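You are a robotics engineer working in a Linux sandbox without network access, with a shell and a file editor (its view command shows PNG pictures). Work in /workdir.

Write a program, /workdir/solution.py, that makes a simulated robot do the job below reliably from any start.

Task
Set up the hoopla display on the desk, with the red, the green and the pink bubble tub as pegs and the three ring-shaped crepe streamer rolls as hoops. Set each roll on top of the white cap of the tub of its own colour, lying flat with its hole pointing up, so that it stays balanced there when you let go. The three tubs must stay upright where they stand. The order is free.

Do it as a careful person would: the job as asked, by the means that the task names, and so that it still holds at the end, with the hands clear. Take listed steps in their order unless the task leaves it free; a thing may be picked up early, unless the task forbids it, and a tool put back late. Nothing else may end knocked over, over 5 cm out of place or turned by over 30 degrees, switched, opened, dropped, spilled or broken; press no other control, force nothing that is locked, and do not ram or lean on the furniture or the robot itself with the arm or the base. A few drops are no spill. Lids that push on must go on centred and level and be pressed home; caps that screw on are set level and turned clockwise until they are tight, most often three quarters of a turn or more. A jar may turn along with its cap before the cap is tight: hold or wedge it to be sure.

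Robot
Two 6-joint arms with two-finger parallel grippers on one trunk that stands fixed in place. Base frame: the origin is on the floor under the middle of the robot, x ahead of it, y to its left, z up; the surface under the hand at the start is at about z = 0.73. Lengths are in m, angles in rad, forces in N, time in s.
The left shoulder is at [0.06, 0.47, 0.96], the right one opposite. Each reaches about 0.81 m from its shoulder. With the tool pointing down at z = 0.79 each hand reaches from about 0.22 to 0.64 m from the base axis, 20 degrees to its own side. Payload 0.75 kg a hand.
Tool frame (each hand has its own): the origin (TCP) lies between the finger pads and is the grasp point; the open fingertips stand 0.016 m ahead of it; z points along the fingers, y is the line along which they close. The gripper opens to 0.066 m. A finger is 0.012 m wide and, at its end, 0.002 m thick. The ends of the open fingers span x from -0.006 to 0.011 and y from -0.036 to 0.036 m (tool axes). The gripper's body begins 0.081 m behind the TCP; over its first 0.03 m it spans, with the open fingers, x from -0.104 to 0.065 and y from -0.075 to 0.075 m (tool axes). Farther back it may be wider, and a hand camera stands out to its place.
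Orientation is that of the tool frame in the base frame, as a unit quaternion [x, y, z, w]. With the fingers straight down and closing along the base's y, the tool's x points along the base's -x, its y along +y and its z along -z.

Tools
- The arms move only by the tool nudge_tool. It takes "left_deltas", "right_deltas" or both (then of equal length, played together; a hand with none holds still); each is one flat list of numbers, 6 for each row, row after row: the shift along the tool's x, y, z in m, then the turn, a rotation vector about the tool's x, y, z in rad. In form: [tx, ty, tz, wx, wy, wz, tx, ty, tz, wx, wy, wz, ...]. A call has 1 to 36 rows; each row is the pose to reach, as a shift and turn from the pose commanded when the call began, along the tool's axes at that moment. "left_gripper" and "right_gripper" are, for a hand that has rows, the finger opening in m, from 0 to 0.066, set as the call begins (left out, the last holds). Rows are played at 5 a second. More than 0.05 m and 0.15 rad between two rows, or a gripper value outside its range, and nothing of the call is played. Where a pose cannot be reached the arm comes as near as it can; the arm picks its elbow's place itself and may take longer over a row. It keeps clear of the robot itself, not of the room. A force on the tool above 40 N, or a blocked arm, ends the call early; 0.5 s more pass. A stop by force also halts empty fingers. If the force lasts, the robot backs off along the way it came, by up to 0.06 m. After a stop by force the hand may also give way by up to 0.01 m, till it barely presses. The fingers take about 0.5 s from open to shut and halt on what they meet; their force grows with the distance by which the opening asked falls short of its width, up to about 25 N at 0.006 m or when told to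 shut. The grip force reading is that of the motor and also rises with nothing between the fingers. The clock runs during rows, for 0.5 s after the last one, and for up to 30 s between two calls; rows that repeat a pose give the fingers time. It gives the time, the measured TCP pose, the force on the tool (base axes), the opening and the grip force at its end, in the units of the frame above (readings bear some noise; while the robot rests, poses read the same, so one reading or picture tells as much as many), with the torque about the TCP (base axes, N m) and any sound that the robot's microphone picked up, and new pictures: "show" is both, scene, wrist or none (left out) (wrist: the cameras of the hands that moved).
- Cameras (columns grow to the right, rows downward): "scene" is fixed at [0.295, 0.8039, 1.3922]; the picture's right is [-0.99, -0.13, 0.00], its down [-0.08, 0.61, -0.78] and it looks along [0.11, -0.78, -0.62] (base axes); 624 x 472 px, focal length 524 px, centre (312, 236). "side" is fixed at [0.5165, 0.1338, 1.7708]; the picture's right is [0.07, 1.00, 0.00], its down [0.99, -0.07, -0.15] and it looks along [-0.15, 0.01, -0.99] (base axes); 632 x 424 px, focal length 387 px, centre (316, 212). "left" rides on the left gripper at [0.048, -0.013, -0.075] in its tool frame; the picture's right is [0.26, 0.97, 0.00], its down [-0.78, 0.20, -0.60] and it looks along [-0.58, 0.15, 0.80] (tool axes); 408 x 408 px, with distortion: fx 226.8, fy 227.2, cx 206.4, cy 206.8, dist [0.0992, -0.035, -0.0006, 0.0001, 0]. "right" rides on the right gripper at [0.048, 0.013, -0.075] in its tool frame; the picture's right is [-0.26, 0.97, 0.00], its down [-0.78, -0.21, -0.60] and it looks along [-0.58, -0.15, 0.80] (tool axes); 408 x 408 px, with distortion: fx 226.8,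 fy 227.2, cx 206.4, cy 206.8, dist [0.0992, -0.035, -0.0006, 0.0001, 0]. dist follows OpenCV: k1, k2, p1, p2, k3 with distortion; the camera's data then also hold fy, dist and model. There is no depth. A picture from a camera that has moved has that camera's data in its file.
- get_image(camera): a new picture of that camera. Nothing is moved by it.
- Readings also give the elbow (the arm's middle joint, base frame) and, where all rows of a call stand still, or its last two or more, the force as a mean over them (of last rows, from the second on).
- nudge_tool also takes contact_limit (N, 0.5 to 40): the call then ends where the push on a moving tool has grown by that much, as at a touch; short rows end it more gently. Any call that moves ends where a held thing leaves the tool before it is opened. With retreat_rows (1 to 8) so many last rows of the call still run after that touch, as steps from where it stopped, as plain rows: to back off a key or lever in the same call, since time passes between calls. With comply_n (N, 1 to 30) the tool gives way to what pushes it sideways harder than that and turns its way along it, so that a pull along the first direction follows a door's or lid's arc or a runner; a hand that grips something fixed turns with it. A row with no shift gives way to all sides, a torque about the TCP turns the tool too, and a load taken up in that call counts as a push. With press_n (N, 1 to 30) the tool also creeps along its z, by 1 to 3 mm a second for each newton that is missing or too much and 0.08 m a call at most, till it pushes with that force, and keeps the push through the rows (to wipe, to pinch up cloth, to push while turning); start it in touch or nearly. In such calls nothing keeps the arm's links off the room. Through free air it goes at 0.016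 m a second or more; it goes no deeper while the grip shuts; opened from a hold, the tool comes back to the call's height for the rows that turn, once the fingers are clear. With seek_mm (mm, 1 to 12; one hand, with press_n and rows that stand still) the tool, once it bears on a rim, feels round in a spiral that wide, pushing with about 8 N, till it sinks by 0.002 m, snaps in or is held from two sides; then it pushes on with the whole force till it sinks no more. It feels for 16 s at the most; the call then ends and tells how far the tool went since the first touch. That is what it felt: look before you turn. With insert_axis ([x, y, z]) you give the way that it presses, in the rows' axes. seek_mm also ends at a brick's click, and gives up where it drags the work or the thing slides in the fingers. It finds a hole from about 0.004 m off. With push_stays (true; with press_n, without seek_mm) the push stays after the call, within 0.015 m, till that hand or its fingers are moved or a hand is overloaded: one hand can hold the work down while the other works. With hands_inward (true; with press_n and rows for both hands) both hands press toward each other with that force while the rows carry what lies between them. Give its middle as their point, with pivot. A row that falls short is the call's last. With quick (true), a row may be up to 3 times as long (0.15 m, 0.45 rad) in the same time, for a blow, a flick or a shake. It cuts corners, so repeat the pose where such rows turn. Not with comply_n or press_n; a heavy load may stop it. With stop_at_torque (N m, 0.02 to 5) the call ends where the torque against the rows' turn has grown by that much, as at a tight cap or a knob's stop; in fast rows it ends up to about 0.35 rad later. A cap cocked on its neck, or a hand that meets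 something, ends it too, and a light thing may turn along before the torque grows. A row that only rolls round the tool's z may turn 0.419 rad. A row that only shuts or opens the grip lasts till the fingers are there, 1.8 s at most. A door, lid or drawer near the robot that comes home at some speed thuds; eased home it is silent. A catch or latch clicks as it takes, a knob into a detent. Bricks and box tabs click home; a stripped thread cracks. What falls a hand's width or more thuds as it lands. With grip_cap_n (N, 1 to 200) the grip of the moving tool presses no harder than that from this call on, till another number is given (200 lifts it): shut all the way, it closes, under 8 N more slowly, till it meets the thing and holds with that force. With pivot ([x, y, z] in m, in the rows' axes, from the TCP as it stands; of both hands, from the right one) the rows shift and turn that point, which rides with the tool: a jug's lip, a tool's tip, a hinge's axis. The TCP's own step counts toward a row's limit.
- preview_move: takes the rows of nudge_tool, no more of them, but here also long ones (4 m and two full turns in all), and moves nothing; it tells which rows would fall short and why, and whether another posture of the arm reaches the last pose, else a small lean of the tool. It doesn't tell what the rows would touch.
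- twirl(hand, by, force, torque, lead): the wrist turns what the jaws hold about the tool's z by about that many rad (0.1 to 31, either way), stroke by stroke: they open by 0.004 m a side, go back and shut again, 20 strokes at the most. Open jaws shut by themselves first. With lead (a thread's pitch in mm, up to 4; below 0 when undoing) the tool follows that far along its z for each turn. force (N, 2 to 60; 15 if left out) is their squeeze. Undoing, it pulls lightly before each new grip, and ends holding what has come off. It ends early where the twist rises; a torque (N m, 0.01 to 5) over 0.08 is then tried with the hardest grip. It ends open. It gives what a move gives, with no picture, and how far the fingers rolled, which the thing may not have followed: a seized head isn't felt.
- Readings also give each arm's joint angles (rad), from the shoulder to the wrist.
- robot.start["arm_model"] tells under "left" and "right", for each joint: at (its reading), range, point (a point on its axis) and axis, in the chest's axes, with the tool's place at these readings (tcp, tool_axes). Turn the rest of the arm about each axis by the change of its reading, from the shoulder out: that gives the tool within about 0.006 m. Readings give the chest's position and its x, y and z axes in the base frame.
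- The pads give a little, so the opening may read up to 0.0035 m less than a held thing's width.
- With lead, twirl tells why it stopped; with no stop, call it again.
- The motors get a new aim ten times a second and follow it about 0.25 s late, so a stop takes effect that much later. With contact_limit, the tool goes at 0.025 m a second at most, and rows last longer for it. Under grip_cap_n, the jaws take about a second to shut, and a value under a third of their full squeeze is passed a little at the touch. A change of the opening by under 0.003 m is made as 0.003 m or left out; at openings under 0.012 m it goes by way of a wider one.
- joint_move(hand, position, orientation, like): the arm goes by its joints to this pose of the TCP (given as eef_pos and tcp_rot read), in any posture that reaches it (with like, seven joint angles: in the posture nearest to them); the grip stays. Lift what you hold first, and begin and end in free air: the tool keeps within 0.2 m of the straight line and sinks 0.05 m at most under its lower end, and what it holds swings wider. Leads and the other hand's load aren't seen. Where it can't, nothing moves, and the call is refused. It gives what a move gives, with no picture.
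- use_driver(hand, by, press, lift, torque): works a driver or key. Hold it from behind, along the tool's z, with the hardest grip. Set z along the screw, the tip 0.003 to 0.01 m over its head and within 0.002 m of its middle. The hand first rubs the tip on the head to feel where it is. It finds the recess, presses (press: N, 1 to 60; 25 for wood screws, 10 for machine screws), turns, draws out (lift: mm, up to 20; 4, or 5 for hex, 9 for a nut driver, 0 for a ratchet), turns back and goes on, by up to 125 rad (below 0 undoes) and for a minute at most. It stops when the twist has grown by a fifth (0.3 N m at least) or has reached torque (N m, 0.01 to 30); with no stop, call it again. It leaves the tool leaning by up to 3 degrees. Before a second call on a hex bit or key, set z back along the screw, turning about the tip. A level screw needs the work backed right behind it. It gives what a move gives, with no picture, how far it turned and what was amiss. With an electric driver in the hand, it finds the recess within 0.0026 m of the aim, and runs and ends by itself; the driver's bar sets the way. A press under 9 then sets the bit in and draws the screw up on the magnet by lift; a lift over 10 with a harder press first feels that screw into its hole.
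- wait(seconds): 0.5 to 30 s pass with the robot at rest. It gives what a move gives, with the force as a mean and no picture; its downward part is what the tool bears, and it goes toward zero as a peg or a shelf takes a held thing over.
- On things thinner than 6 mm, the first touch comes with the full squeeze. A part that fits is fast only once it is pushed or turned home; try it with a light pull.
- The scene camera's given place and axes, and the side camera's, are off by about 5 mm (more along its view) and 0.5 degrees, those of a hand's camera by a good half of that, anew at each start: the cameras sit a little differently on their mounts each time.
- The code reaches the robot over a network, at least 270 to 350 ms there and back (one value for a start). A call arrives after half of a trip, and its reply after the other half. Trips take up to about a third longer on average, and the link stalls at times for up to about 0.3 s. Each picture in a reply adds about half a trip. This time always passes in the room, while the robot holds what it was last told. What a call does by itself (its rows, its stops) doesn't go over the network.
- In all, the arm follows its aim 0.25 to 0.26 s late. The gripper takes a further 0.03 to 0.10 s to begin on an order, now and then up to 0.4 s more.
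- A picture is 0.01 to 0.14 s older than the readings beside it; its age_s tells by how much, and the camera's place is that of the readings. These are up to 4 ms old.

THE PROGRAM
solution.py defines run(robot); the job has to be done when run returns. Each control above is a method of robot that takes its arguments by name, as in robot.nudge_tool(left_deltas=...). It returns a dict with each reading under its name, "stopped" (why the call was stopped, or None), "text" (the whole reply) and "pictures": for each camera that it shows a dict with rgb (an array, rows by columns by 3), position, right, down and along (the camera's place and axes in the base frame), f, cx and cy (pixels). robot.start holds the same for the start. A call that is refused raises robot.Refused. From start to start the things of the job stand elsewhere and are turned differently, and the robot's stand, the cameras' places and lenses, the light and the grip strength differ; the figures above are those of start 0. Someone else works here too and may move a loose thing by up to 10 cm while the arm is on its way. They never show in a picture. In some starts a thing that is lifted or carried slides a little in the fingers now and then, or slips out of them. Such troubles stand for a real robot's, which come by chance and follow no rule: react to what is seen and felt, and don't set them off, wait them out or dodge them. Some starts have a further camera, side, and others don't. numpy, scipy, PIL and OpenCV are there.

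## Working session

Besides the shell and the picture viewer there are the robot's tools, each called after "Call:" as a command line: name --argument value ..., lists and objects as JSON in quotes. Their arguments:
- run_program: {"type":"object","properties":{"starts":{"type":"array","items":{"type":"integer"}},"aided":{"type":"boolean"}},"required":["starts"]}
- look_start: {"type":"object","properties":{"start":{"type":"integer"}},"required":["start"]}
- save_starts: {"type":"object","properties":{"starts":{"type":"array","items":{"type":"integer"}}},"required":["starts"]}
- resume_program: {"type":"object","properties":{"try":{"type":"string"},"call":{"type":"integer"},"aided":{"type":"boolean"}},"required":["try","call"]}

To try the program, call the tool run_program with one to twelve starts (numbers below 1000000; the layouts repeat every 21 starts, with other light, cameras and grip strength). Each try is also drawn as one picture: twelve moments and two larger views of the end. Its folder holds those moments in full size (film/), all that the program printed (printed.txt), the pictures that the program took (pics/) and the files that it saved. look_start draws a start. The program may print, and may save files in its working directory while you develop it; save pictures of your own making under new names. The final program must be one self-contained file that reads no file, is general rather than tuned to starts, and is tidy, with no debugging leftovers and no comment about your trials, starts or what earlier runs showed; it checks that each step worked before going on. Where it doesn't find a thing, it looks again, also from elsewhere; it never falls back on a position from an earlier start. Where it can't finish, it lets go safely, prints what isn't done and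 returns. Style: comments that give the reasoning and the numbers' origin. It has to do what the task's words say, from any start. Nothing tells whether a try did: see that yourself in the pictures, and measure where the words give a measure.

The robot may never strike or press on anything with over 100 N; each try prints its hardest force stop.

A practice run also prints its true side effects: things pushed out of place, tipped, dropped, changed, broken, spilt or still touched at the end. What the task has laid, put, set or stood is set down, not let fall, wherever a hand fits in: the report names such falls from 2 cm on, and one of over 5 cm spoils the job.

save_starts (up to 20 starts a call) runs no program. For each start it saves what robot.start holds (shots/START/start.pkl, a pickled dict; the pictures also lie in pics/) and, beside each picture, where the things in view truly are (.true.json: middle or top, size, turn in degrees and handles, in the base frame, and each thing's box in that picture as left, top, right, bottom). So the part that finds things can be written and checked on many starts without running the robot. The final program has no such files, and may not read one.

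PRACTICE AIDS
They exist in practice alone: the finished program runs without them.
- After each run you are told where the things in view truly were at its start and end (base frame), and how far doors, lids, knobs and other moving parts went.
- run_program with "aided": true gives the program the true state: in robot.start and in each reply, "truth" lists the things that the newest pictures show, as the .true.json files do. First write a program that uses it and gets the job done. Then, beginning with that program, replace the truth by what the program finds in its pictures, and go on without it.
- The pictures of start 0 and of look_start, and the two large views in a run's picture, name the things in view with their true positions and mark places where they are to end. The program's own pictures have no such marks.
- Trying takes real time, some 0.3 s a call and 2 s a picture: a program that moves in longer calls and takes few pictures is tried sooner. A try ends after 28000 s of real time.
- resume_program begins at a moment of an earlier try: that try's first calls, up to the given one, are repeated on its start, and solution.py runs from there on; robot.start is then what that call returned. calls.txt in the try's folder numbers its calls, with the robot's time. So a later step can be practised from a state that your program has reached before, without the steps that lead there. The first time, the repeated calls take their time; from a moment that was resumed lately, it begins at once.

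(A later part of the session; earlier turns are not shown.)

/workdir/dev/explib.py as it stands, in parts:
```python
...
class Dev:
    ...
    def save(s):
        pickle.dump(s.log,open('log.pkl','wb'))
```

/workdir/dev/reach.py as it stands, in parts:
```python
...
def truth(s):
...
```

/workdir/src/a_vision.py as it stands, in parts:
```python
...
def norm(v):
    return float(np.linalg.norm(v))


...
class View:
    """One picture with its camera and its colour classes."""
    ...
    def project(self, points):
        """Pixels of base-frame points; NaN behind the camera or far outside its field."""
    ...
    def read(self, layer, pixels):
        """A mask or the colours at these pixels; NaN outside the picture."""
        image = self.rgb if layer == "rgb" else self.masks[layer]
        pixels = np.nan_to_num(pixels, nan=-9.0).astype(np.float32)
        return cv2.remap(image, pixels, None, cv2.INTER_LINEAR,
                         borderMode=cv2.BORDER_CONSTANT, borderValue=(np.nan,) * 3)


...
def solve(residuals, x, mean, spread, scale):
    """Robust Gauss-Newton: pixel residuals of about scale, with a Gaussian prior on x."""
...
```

View /workdir/m.png

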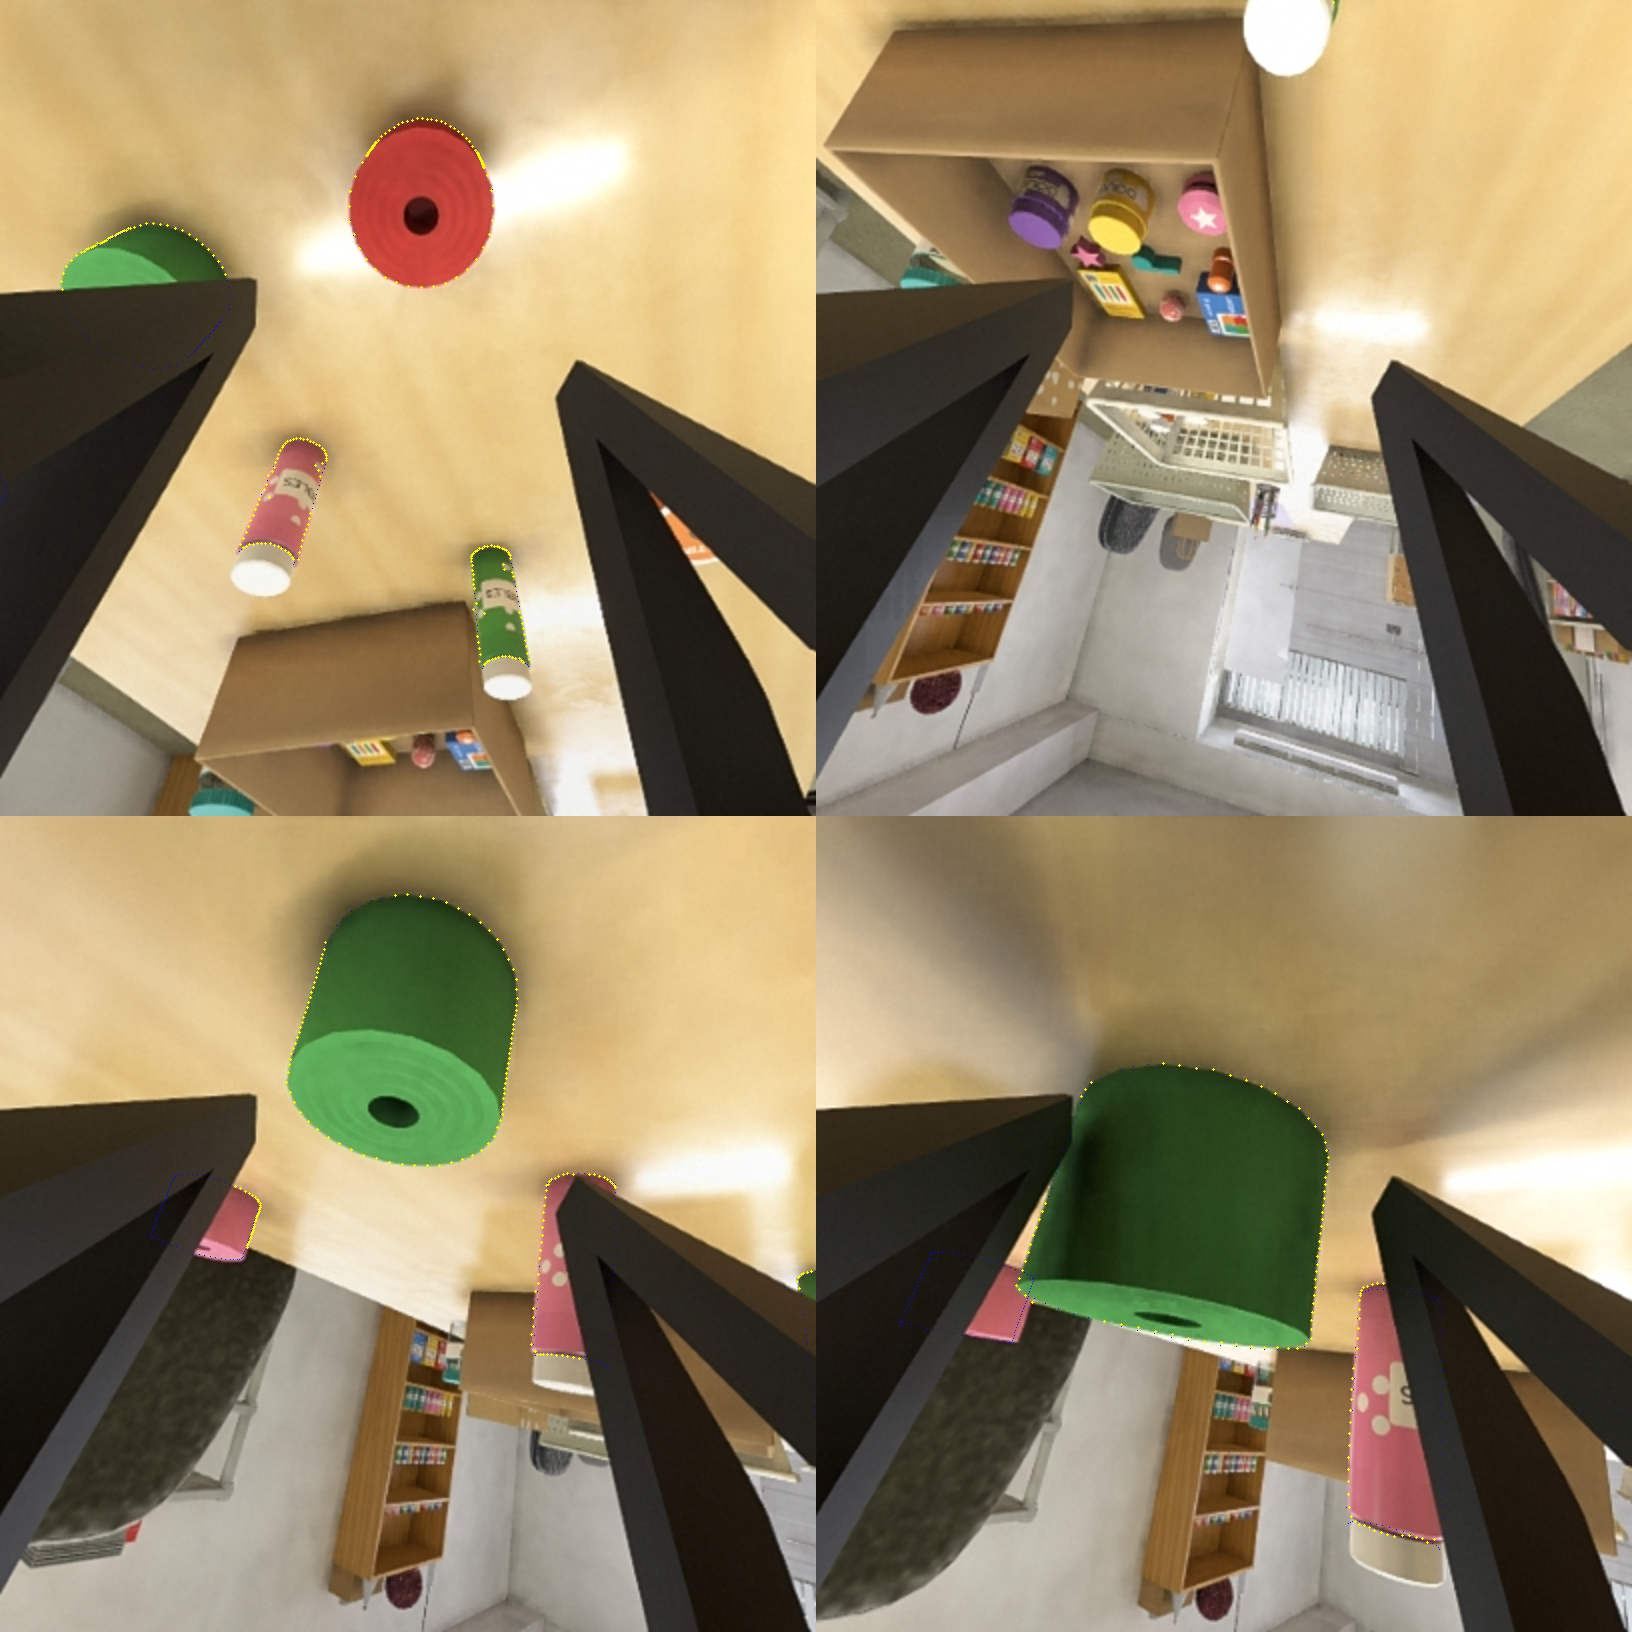

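```bash
cd /workdir; cat > dev/tips.py <<'E'
import sys,time,pickle;sys.path[:0]=['/workdir/dev','/workdir/src']
from reach import truth
from a_vision import *
from PIL import Image,ImageDraw
np.set_printoptions(precision=2,suppress=True,linewidth=200)
out={-1:[],1:[]};ims=[]
for s in range(21):
    d,o=truth(s)
    for h in('left','right'):
        v=View(d['pictures'][h]);p=np.array(d[h+'_eef_pos']);R=Rotation.from_quat(d[h+'_tcp_rot']).as_matrix()
        line=f'{s} {h} cam {R.T@(v.position-p)*1000}'
        for sg in(-1,1):
            tip=np.array([.006,sg*.036,.016])
            u=v.project(p+R@tip);dirn=v.project(p+R@(tip+[.001,-sg*.0007,0]))-u;dirn/=norm(dirn)
            g=np.stack(np.meshgrid(np.arange(-22,22,.25),np.arange(-22,22,.25)),-1)+u
            val=v.read('rgb',g).max(2);lo,hi=np.percentile(val,[5,90])
            if hi<.6: line+=' dark bg';continue
            m=(val<(lo+hi)/2).astype(np.uint8)
            n,lab=cv2.connectedComponents(m);k=1+np.argmax(np.bincount(lab.ravel())[1:])
            pts=g[lab==k];sc=pts@dirn;c=pts[sc>sc.max()-.5].mean(0)
            if norm(c-u)>19: line+=' border';continue
            X=tip.copy()
            for _ in range(5):
                f=lambda X:v.project(p+R@X)
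                Jm=np.column_stack([(f(X+1e-5*e)-f(X))/1e-5 for e in np.eye(3)[:2]]);X[:2]+=np.linalg.solve(Jm,c-f(X))
            out[sg].append(X);line+=f' {X*1000}'
        print(line)
for sg in out: print(sg,np.median(out[sg],0)*1000,np.mean(out[sg],0)*1000,np.std(out[sg],0)*1000)
# overlays of a candidate hand and plate model
def box(lo,hi):
    P=np.array([[x,y,z] for x in(lo[0],hi[0]) for y in(lo[1],hi[1]) for z in(lo[2],hi[2])])
    return [(P[i],P[j]) for i in range(8) for j in range(i) if bin(i^j).count('1')==1]
im=Image.new('RGB',(1800,1800))
for i,(s,cam,h) in enumerate([(0,'scene','right'),(12,'scene','left'),(12,'side','left'),(10,'scene','right'),(5,'scene','right'),(16,'side','left')]):
    d,o=truth(s);v=View(d['pictures'][cam]);p=np.array(d[h+'_eef_pos']);R=Rotation.from_quat(d[h+'_tcp_rot']).as_matrix()
    S=3;a=Image.fromarray(d['pictures'][cam]['rgb']);a=a.point(lambda x:int(255*(x/255)**.6)).resize((a.width*S,a.height*S),Image.BICUBIC);D=ImageDraw.Draw(a)
    for col,b in(('red',box((-.035,-.075,-.125),(.035,.075,-.081))),('lime',box((.03,-.03,-.11),(.065,.03,-.065))),('cyan',box((-.104,-.03,-.15),(-.035,.03,-.081))),('yellow',box((-.022,-.065,-.081),(.022,.065,-.05)))):
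        for A,B in b: D.line([tuple((v.project(p+R@X)+.5)*S) for X in(A,B)],fill=col)
    c=(v.project(p+R@[0,0,-.07]))*S
    im.paste(a.crop((int(c[0]-300),int(c[1]-300),int(c[0]+300),int(c[1]+300))),((i%3)*600,(i//3)*600))
for i,(s,cam) in enumerate([(17,'scene'),(13,'scene'),(0,'side')]):
    d,o=truth(s);v=View(d['pictures'][cam]);a=Image.fromarray(d['pictures'][cam]['rgb']).point(lambda x:int(255*(x/255)**.6));D=ImageDraw.Draw(a)
    for A,B in box((-.2,-.58,.78),(.19,.58,.833)):
        u=[v.project(A+(B-A)*t) for t in np.linspace(0,1,20)];D.line([tuple(x) for x in u if np.isfinite(x).all()],fill='red')
    im.paste(a.crop((0,0,600,472)),(i*600,1200))
im.crop((0,0,1800,1672)).save('/workdir/m.png')
E
python3 dev/tips.py | tail -12; python3 - <<'E'
import pickle
for i,(t,r) in enumerate(pickle.load(open('/workdir/runs/004_start0/log.pkl','rb'))[:13]): print(i,t,r['left_joint angles'])
E
```

```text
16 left cam [ 47.82 -13.45 -74.85] [  9.83 -32.72  16.  ] [ 9.61 34.72 16.  ]
16 right cam [ 47.85  12.65 -75.09] [  8.76 -33.38  16.  ] [ 8.59 36.38 16.  ]
17 left cam [ 48.15 -11.97 -74.89] dark bg [ 6.73 36.24 16.  ]
17 right cam [ 48.    12.75 -74.8 ] [  6.69 -30.45  16.  ] [ 6.79 33.51 16.  ]
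18 left cam [ 48.27 -11.75 -74.69] [  5.65 -34.05  16.  ] [ 5.42 32.03 16.  ]
18 right cam [ 48.77  12.8  -74.62] [  8.24 -33.28  16.  ] [ 8.14 32.27 16.  ]
19 left cam [ 47.17 -11.8  -74.77] border [ 7.18 36.87 16.  ]
19 right cam [ 48.23  12.94 -75.15] border [ 8.29 35.6  16.  ]
20 left cam [ 47.34 -13.34 -74.72] [  6.45 -33.74  16.  ] [ 6.5  31.67 16.  ]
20 right cam [ 48.22  12.45 -74.8 ] border [ 4.57 36.43 16.  ]
-1 [  8.39 -33.42  16.  ] [  8.39 -33.12  16.  ] [1.66 1.73 0.  ]
1 [ 8.36 34.32 16.  ] [ 8.47 34.29 16.  ] [1.94 1.99 0.  ]
0 start [0.677, -0.003, 0.0, 1.496, -0.002, 1.658, 0.675]
1 hi [0.834, 0.108, 0.0, 1.909, -0.016, 0.504, 0.016]
2 hover [0.838, 0.255, 0.0, 2.056, -0.002, 0.22, -0.003]
3 hover [0.836, 0.37, 0.0, 2.086, 0.052, 0.075, -0.056]
4 hover [0.833, 0.429, 0.0, 2.086, 0.066, 0.03, -0.066]
5 hover [0.834, 0.431, 0.0, 2.087, 0.068, 0.014, -0.072]
6 down [0.843, 0.539, 0.0, 2.087, 0.028, -0.098, -0.028]
7 in1 [0.838, 0.585, 0.0, 2.009, 0.073, -0.065, -0.073]
8 in2 [0.831, 0.606, 0.0, 1.937, 0.094, -0.007, -0.091]
9 shut [0.831, 0.607, 0.0, 1.932, 0.093, -0.007, -0.087]
10 lift [0.836, 0.545, 0.0, 1.929, 0.07, 0.093, -0.068]
11 lift [0.834, 0.211, 0.0, 1.789, -0.005, 0.536, -0.002]
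12 carry [0.286, 0.929, 0.0, 0.538, 0.024, 1.042, 0.0]
```

View /workdir/m.png

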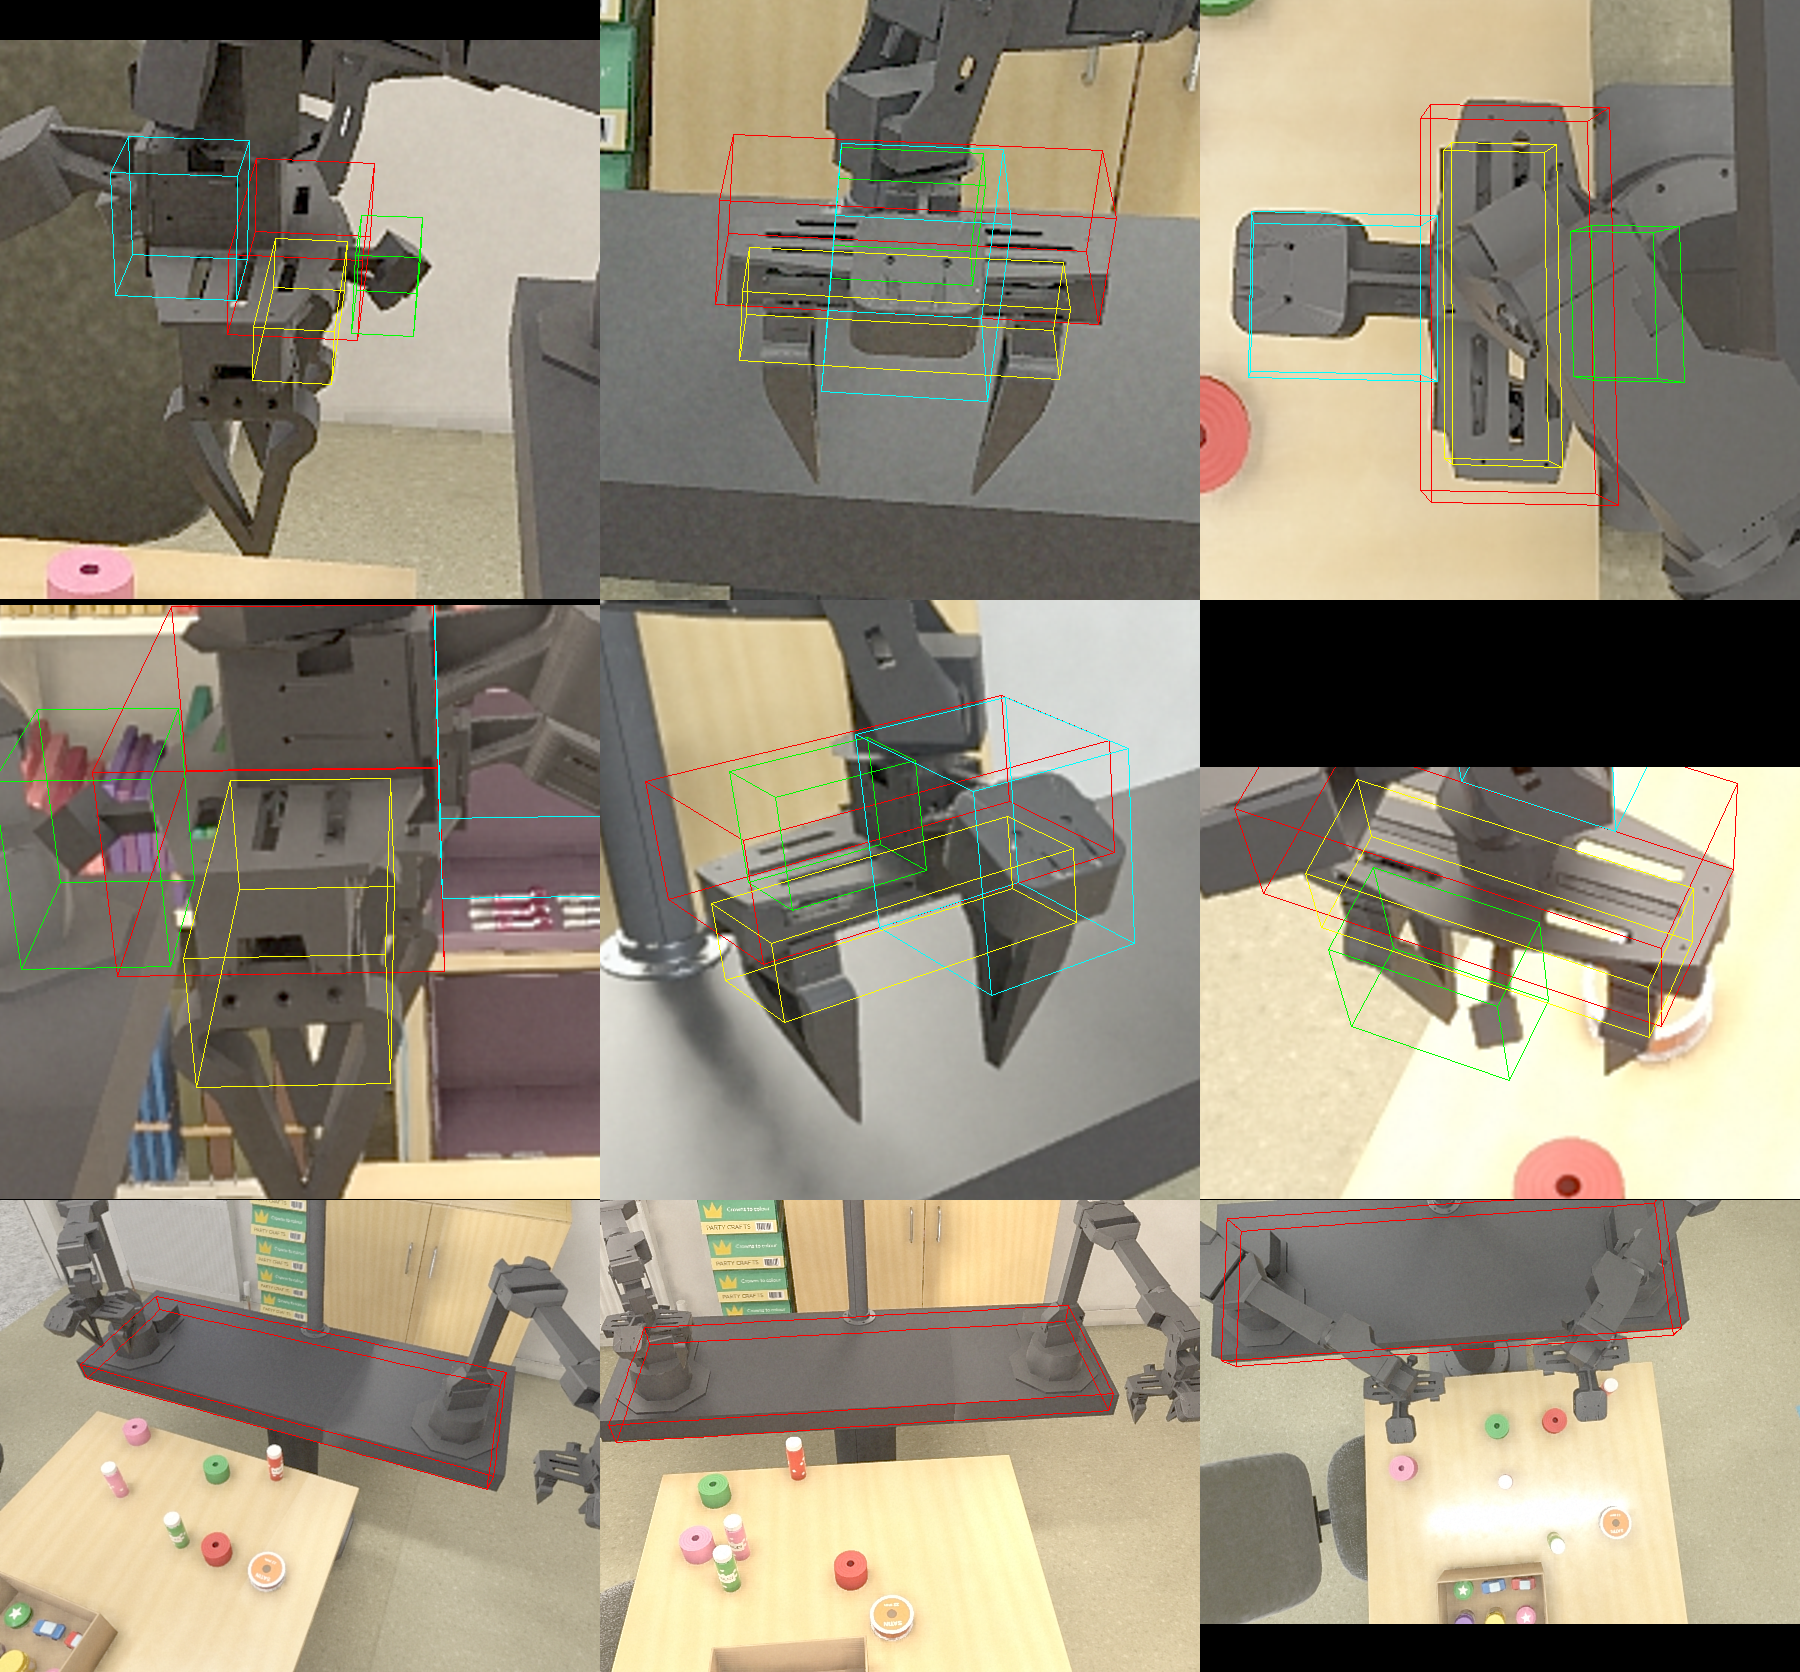

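```bash
cd /workdir; ls -la . src dev runs; cat src/a_vision.py
```

```text
.:
total 19868
drwxr-xr-x  8 agent agent    4096 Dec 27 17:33 .
drwxr-xr-x 22 root  root     4096 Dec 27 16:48 ..
drwxr-xr-x  2 agent agent    4096 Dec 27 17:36 dev
-rw-r--r--  1 agent agent 2802552 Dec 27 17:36 m.png
-rw-r--r--  1 agent agent 1809118 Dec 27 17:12 m_roll.png
-rw-r--r--  1 agent agent 3854959 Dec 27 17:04 m_scene0.png
-rw-r--r--  1 agent agent 3965038 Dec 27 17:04 m_scene1.png
-rw-r--r--  1 agent agent 1297858 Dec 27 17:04 m_scene2.png
-rw-r--r--  1 agent agent 3589082 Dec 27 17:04 m_side.png
-rw-r--r--  1 agent agent 1751154 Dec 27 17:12 m_tub.png
-rw-r--r--  1 agent agent 1213569 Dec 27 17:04 m_w.png
drwxr-xr-x  2 agent agent    4096 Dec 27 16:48 pics
drwxr-xr-x  6 agent agent    4096 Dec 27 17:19 runs
drwxr-xr-x 23 agent agent    4096 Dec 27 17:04 shots
-rw-r--r--  1 agent agent    4320 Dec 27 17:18 solution.py
drwxr-xr-x  2 agent agent    4096 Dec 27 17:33 src
drwxr-xr-x  3 agent agent    4096 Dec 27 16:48 start0

dev:
total 52
drwxr-xr-x 2 agent agent 4096 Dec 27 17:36 .
drwxr-xr-x 8 agent agent 4096 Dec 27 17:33 ..
-rw-r--r-- 1 agent agent  704 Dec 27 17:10 an1.py
-rw-r--r-- 1 agent agent 4118 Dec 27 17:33 calib.py
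-rw-r--r-- 1 agent agent 1005 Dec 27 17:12 colstat.py
-rw-r--r-- 1 agent agent 1715 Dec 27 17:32 colstat2.py
-rw-r--r-- 1 agent agent 1601 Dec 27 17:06 explib.py
-rw-r--r-- 1 agent agent 1115 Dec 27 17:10 kin.py
-rw-r--r-- 1 agent agent 1481 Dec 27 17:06 reach.py
-rw-r--r-- 1 agent agent  549 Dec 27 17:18 showlog.py
-rw-r--r-- 1 agent agent  574 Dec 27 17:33 t_detect.py
-rw-r--r-- 1 agent agent 3122 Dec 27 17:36 tips.py

runs:
total 24
drwxr-xr-x 6 agent agent 4096 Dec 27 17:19 .
drwxr-xr-x 8 agent agent 4096 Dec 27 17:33 ..
drwxr-xr-x 4 agent agent 4096 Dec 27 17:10 003_start0
drwxr-xr-x 4 agent agent 4096 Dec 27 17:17 004_start0
drwxr-xr-x 4 agent agent 4096 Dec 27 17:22 005_start1
drwxr-xr-x 4 agent agent 4096 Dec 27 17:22 005_start4

src:
total 20
drwxr-xr-x 2 agent agent  4096 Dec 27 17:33 .
drwxr-xr-x 8 agent agent  4096 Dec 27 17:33 ..
-rw-r--r-- 1 agent agent 10384 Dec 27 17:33 a_vision.py
import cv2
import numpy as np
from scipy.spatial.transform import Rotation

DESK_Z = 0.73
ROLL_R, ROLL_H, HOLE_R = 0.0285, 0.044, 0.007
TUB_R, CAP_R, BODY_H, TUB_H = 0.017, 0.016, 0.089, 0.105
COLOURS = ("red", "green", "pink")
UP = np.array([0.0, 0.0, 1.0])


def turn(rotvec):
    return Rotation.from_rotvec(rotvec).as_matrix()


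def rotvec(matrix):
    return Rotation.from_matrix(matrix).as_rotvec()


def norm(v):
    return float(np.linalg.norm(v))


class Thing:
    """A roll or a tub: a round body with its foot (middle of the underside) and its axes."""

    def __init__(self, kind, colour, foot, axes=None):
        self.kind, self.colour = kind, colour
        self.foot = np.array(foot, float)
        self.axes = np.eye(3) if axes is None else axes
        self.radius, self.height = (ROLL_R, ROLL_H) if kind == "roll" else (TUB_R, TUB_H)

    def at(self, foot, axes=None):
        return Thing(self.kind, self.colour, foot, self.axes if axes is None else axes)

    def local(self, points):
        return (points - self.foot) @ self.axes

    def world(self, points):
        return self.foot + points @ self.axes.T

    @property
    def middle(self):
        return self.foot + self.axes[:, 2] * self.height / 2

    def covers(self, eye, points, margin):
        """Which sight lines from the eye through the points pass through this body, and
        which of them do so before they reach their point."""
        start, way = self.local(eye), self.local(points) - self.local(eye)
        a = (way[:, :2] ** 2).sum(1) + 1e-12
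        b = way[:, :2] @ start[:2] / a
        root = b * b - (start[:2] @ start[:2] - (self.radius + margin) ** 2) / a
        half = np.sqrt(np.maximum(root, 0))
        faces = (np.array([[-margin], [self.height + margin]]) - start[2]) / (way[:, 2] + 1e-12)
        enter = np.maximum(-b - half, faces.min(0))
        hit = (root > 0) & (enter < np.minimum(-b + half, faces.max(0))) & (enter > 0)
        return hit, hit & (enter < 1)


class View:
    """One picture with its camera and its colour classes."""

    def __init__(self, picture):
        self.position = np.array(picture["position"], float)
        self.axes = turn(rotvec(np.column_stack([picture[k] for k in ("right", "down", "along")])))
        self.focal = np.array([picture["f"], picture.get("fy", picture["f"])])
        self.centre = np.array([picture["cx"], picture["cy"]]) - 0.5
        self.dist = np.array(picture.get("dist", np.zeros(5)), float)
        self.rgb = np.asarray(picture["rgb"], np.float32)[:, :, :3] / 255
        smooth = cv2.GaussianBlur(self.rgb, (0, 0), 0.7)
        hue, sat, val = np.moveaxis(cv2.cvtColor(smooth, cv2.COLOR_RGB2HSV), 2, 0)
        hue = (hue + 90) % 360 - 90
        vivid = (sat > 0.2) & (sat * val > 0.075)
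        warm = vivid & (hue > -45) & (hue < 20)
        masks = {"green": vivid & (hue > 66) & (hue < 155),
                 "red": warm & (sat > 0.54) & (hue > -6),
                 "pink": warm & (hue < 16) & ((sat < 0.6) | (hue < -4)) & (val > 0.27),
                 "white": (sat < 0.27) & (val > 0.55)}
        masks["dark"] = (val < 0.4) & ~(masks["green"] | masks["red"] | masks["pink"])
        self.masks = {k: m.astype(np.float32) for k, m in masks.items()}

    def project(self, points):
        """Pixels of base-frame points; NaN behind the camera or far outside its field."""
        local = (points - self.position) @ self.axes
        depth = np.where(local[..., 2] > 0.01, local[..., 2], np.nan)
        x, y = local[..., 0] / depth, local[..., 1] / depth
        r2 = np.where(x * x + y * y < 2.2, x * x + y * y, np.nan)
        k1, k2, p1, p2, k3 = self.dist
        radial = 1 + r2 * (k1 + r2 * (k2 + r2 * k3))
        return np.stack([x * radial + 2 * p1 * x * y + p2 * (r2 + 2 * x * x),
                         y * radial + 2 * p2 * x * y + p1 * (r2 + 2 * y * y)], -1) * self.focal + self.centre

    def read(self, layer, pixels):
        """A mask or the colours at these pixels; NaN outside the picture."""
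        image = self.rgb if layer == "rgb" else self.masks[layer]
        pixels = np.nan_to_num(pixels, nan=-9.0).astype(np.float32)
        return cv2.remap(image, pixels, None, cv2.INTER_LINEAR,
                         borderMode=cv2.BORDER_CONSTANT, borderValue=(np.nan,) * 3)


def ring(radius, angles, z):
    return np.stack(np.broadcast_arrays(radius * np.cos(angles), radius * np.sin(angles), z), -1)


def outline(eye, radius, low, high, count, slide=0.0):
    """Points on the silhouette of an upright cylinder, as its top arc, its two flanks and
    its bottom arc. eye is (..., 3) in the cylinder's frame. slide moves the points along the
    silhouette, anticlockwise as the eye sees it."""
    bearing = np.arctan2(eye[..., 1:2], eye[..., 0:1])
    half = np.arccos(np.minimum(radius / (np.hypot(eye[..., 0:1], eye[..., 1:2]) + 1e-9), 1))
    t = (np.arange(count) + 0.5 + slide) / count
    near, far = bearing + half * (2 * t - 1), bearing + half + (2 * np.pi - 2 * half) * t
    top = ring(radius, np.where(eye[..., 2:] > high, far, 2 * bearing - near), high)
    bottom = ring(radius, np.where(eye[..., 2:] > low, near, 2 * bearing - far), low)
    flanks = np.concatenate([ring(radius, bearing + half + 0 * t, low + (high - low) * t),
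                             ring(radius, bearing - half + 0 * t, high + (low - high) * t)], -2)
    return top, flanks, bottom


def match(view, thing, feet):
    """How well the picture shows the thing standing at each of these feet: near 1 if its
    inside has the right colours and its surroundings have not, 0 if hidden, below 0 if absent."""
    eye = (view.position - feet) @ thing.axes

    def sample(layer, points):
        pixels = view.project(feet[:, None] + np.concatenate(points, 1) @ thing.axes.T)
        return view.read(layer, pixels)

    def vote(good, points):
        return np.nan_to_num(np.minimum(2 * good + sample("dark", points), 2) - 1).mean(1)

    if thing.kind == "roll":
        inside = (outline(eye, ROLL_R - 0.004, 0.003, ROLL_H - 0.003, 8)
                  + outline(eye, ROLL_R * 0.55, 0.010, ROLL_H - 0.012, 4))
        around = outline(eye, ROLL_R + 0.005, -0.004, ROLL_H + 0.004, 8)
        score = vote(sample(thing.colour, inside), inside)
    else:
        inside = (outline(eye, TUB_R - 0.005, 0.003, BODY_H - 0.025, 8)[1:]
                  + outline(eye, TUB_R * 0.25, 0.003, BODY_H - 0.025, 8)[1:2])
        around = outline(eye, TUB_R + 0.005, -0.004, BODY_H, 8)[1:]
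        cap = outline(eye, CAP_R * 0.6, BODY_H + 0.008, TUB_H - 0.002, 4)
        body = np.maximum(sample(thing.colour, inside), 0.5 * sample("white", inside))
        score = 0.75 * vote(body, inside) + 0.25 * vote(sample("white", cap), cap)
    return score - np.nan_to_num(sample(thing.colour, around)).mean(1)


def search(view, thing, centre, span):
    """The foot within span of centre where the picture shows the thing best, and its match."""
    best, score = np.array(centre, float), -1.0
    for step, reach in ((0.006, span), (0.0015, (0.006, 0.006))):
        x, y = np.meshgrid(*(np.arange(-s, s + step / 2, step) for s in reach))
        feet = best + np.column_stack([x.ravel(), y.ravel(), np.zeros(x.size)])
        probes = feet[:, None] + thing.axes[:, 2] * thing.height * np.array([[0.1], [0.4], [0.7]])
        feet = feet[(view.read(thing.colour, view.project(probes)) > 0).any(1)]
        if len(feet):
            scores = match(view, thing, feet)
            best, score = feet[scores.argmax()], float(scores.max())
    return best, score


def contour(thing, eye, slide=0.0):
    """The edges of the thing's coloured part that the eye sees, in the thing's frame."""
    eye = thing.local(eye)
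    if thing.kind == "roll":
        return np.concatenate(outline(eye, ROLL_R, 0, ROLL_H, 24, slide))
    _, flanks, bottom = outline(eye, TUB_R, 0, BODY_H - 0.003, 20, slide)
    collar = outline(eye, CAP_R, BODY_H, np.inf, 20, -slide)[2]
    return np.concatenate([flanks, bottom, collar])


def edges(view, thing, others, reach):
    """Looks up to reach pixels across the thing's predicted outline for the place where its
    colour ends. Returns points of the outline (thing's frame), the pixels found, and normals."""
    points = contour(thing, view.position)
    pixels = view.project(thing.world(points))
    along = view.project(thing.world(contour(thing, view.position, 0.1))) - pixels
    normals = np.column_stack([-along[:, 1], along[:, 0]])
    normals /= np.linalg.norm(normals, axis=1, keepdims=True) + 1e-12
    offsets = np.arange(-reach - 4, reach + 4.1, 0.5)
    lines = pixels[:, None] + offsets[:, None] * normals[:, None]
    colour, rgb = view.read(thing.colour, lines), view.read("rgb", lines)
    inner = np.lib.stride_tricks.sliding_window_view(colour, 5, axis=1).mean(2)
    step = np.nan_to_num(inner[:, 2:-10] - inner[:, 10:-2], nan=-1)
    index = (step - 0.15 * np.abs(offsets[8:-8]) / reach).argmax(1)
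    rows = np.arange(len(points))
    window = rows[:, None], index[:, None] + np.arange(17)
    rgb, dark = rgb[window], view.read("dark", lines)[window]
    inside, outside = rgb[:, 2:5].mean(1), rgb[:, 12:15].mean(1)
    contrast = ((outside - inside) ** 2).sum(1)
    blend = ((rgb[:, 4:13] - inside[:, None]) * (outside - inside)[:, None]).sum(2) / (contrast[:, None] + 1e-9)
    found = offsets[index + 8] + 0.5 * (4.5 - np.clip(blend, 0, 1).sum(1))
    good = (step[rows, index] > 0.7) & (contrast > 0.01) & (dark[:, 12:].mean(1) < 0.5) & np.isfinite(found)
    for other in others:
        hit, hidden = other.covers(view.position, thing.world(points), 0.003)
        alike = (other.colour == "green") == (thing.colour == "green")
        good &= ~(hit if alike else hidden)
    return points[good], (pixels + found[:, None] * normals)[good], normals[good]


def solve(residuals, x, mean, spread, scale):
    """Robust Gauss-Newton: pixel residuals of about scale, with a Gaussian prior on x."""
    for _ in range(3):
        r = np.nan_to_num(residuals(x))
        jac = np.nan_to_num(np.column_stack([(residuals(x + 1e-5 * e) - r) / 1e-5 for e in np.eye(len(x))]))
        weight = 1 / (1 + (r / scale) ** 2) / 1.5 ** 2
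        info = jac.T @ (jac * weight[:, None]) + np.diag(spread ** -2.0)
        x = x - np.linalg.solve(info, jac.T @ (weight * r) + (x - mean) / spread ** 2)
    return x, np.sqrt(np.diag(np.linalg.inv(info)))
```

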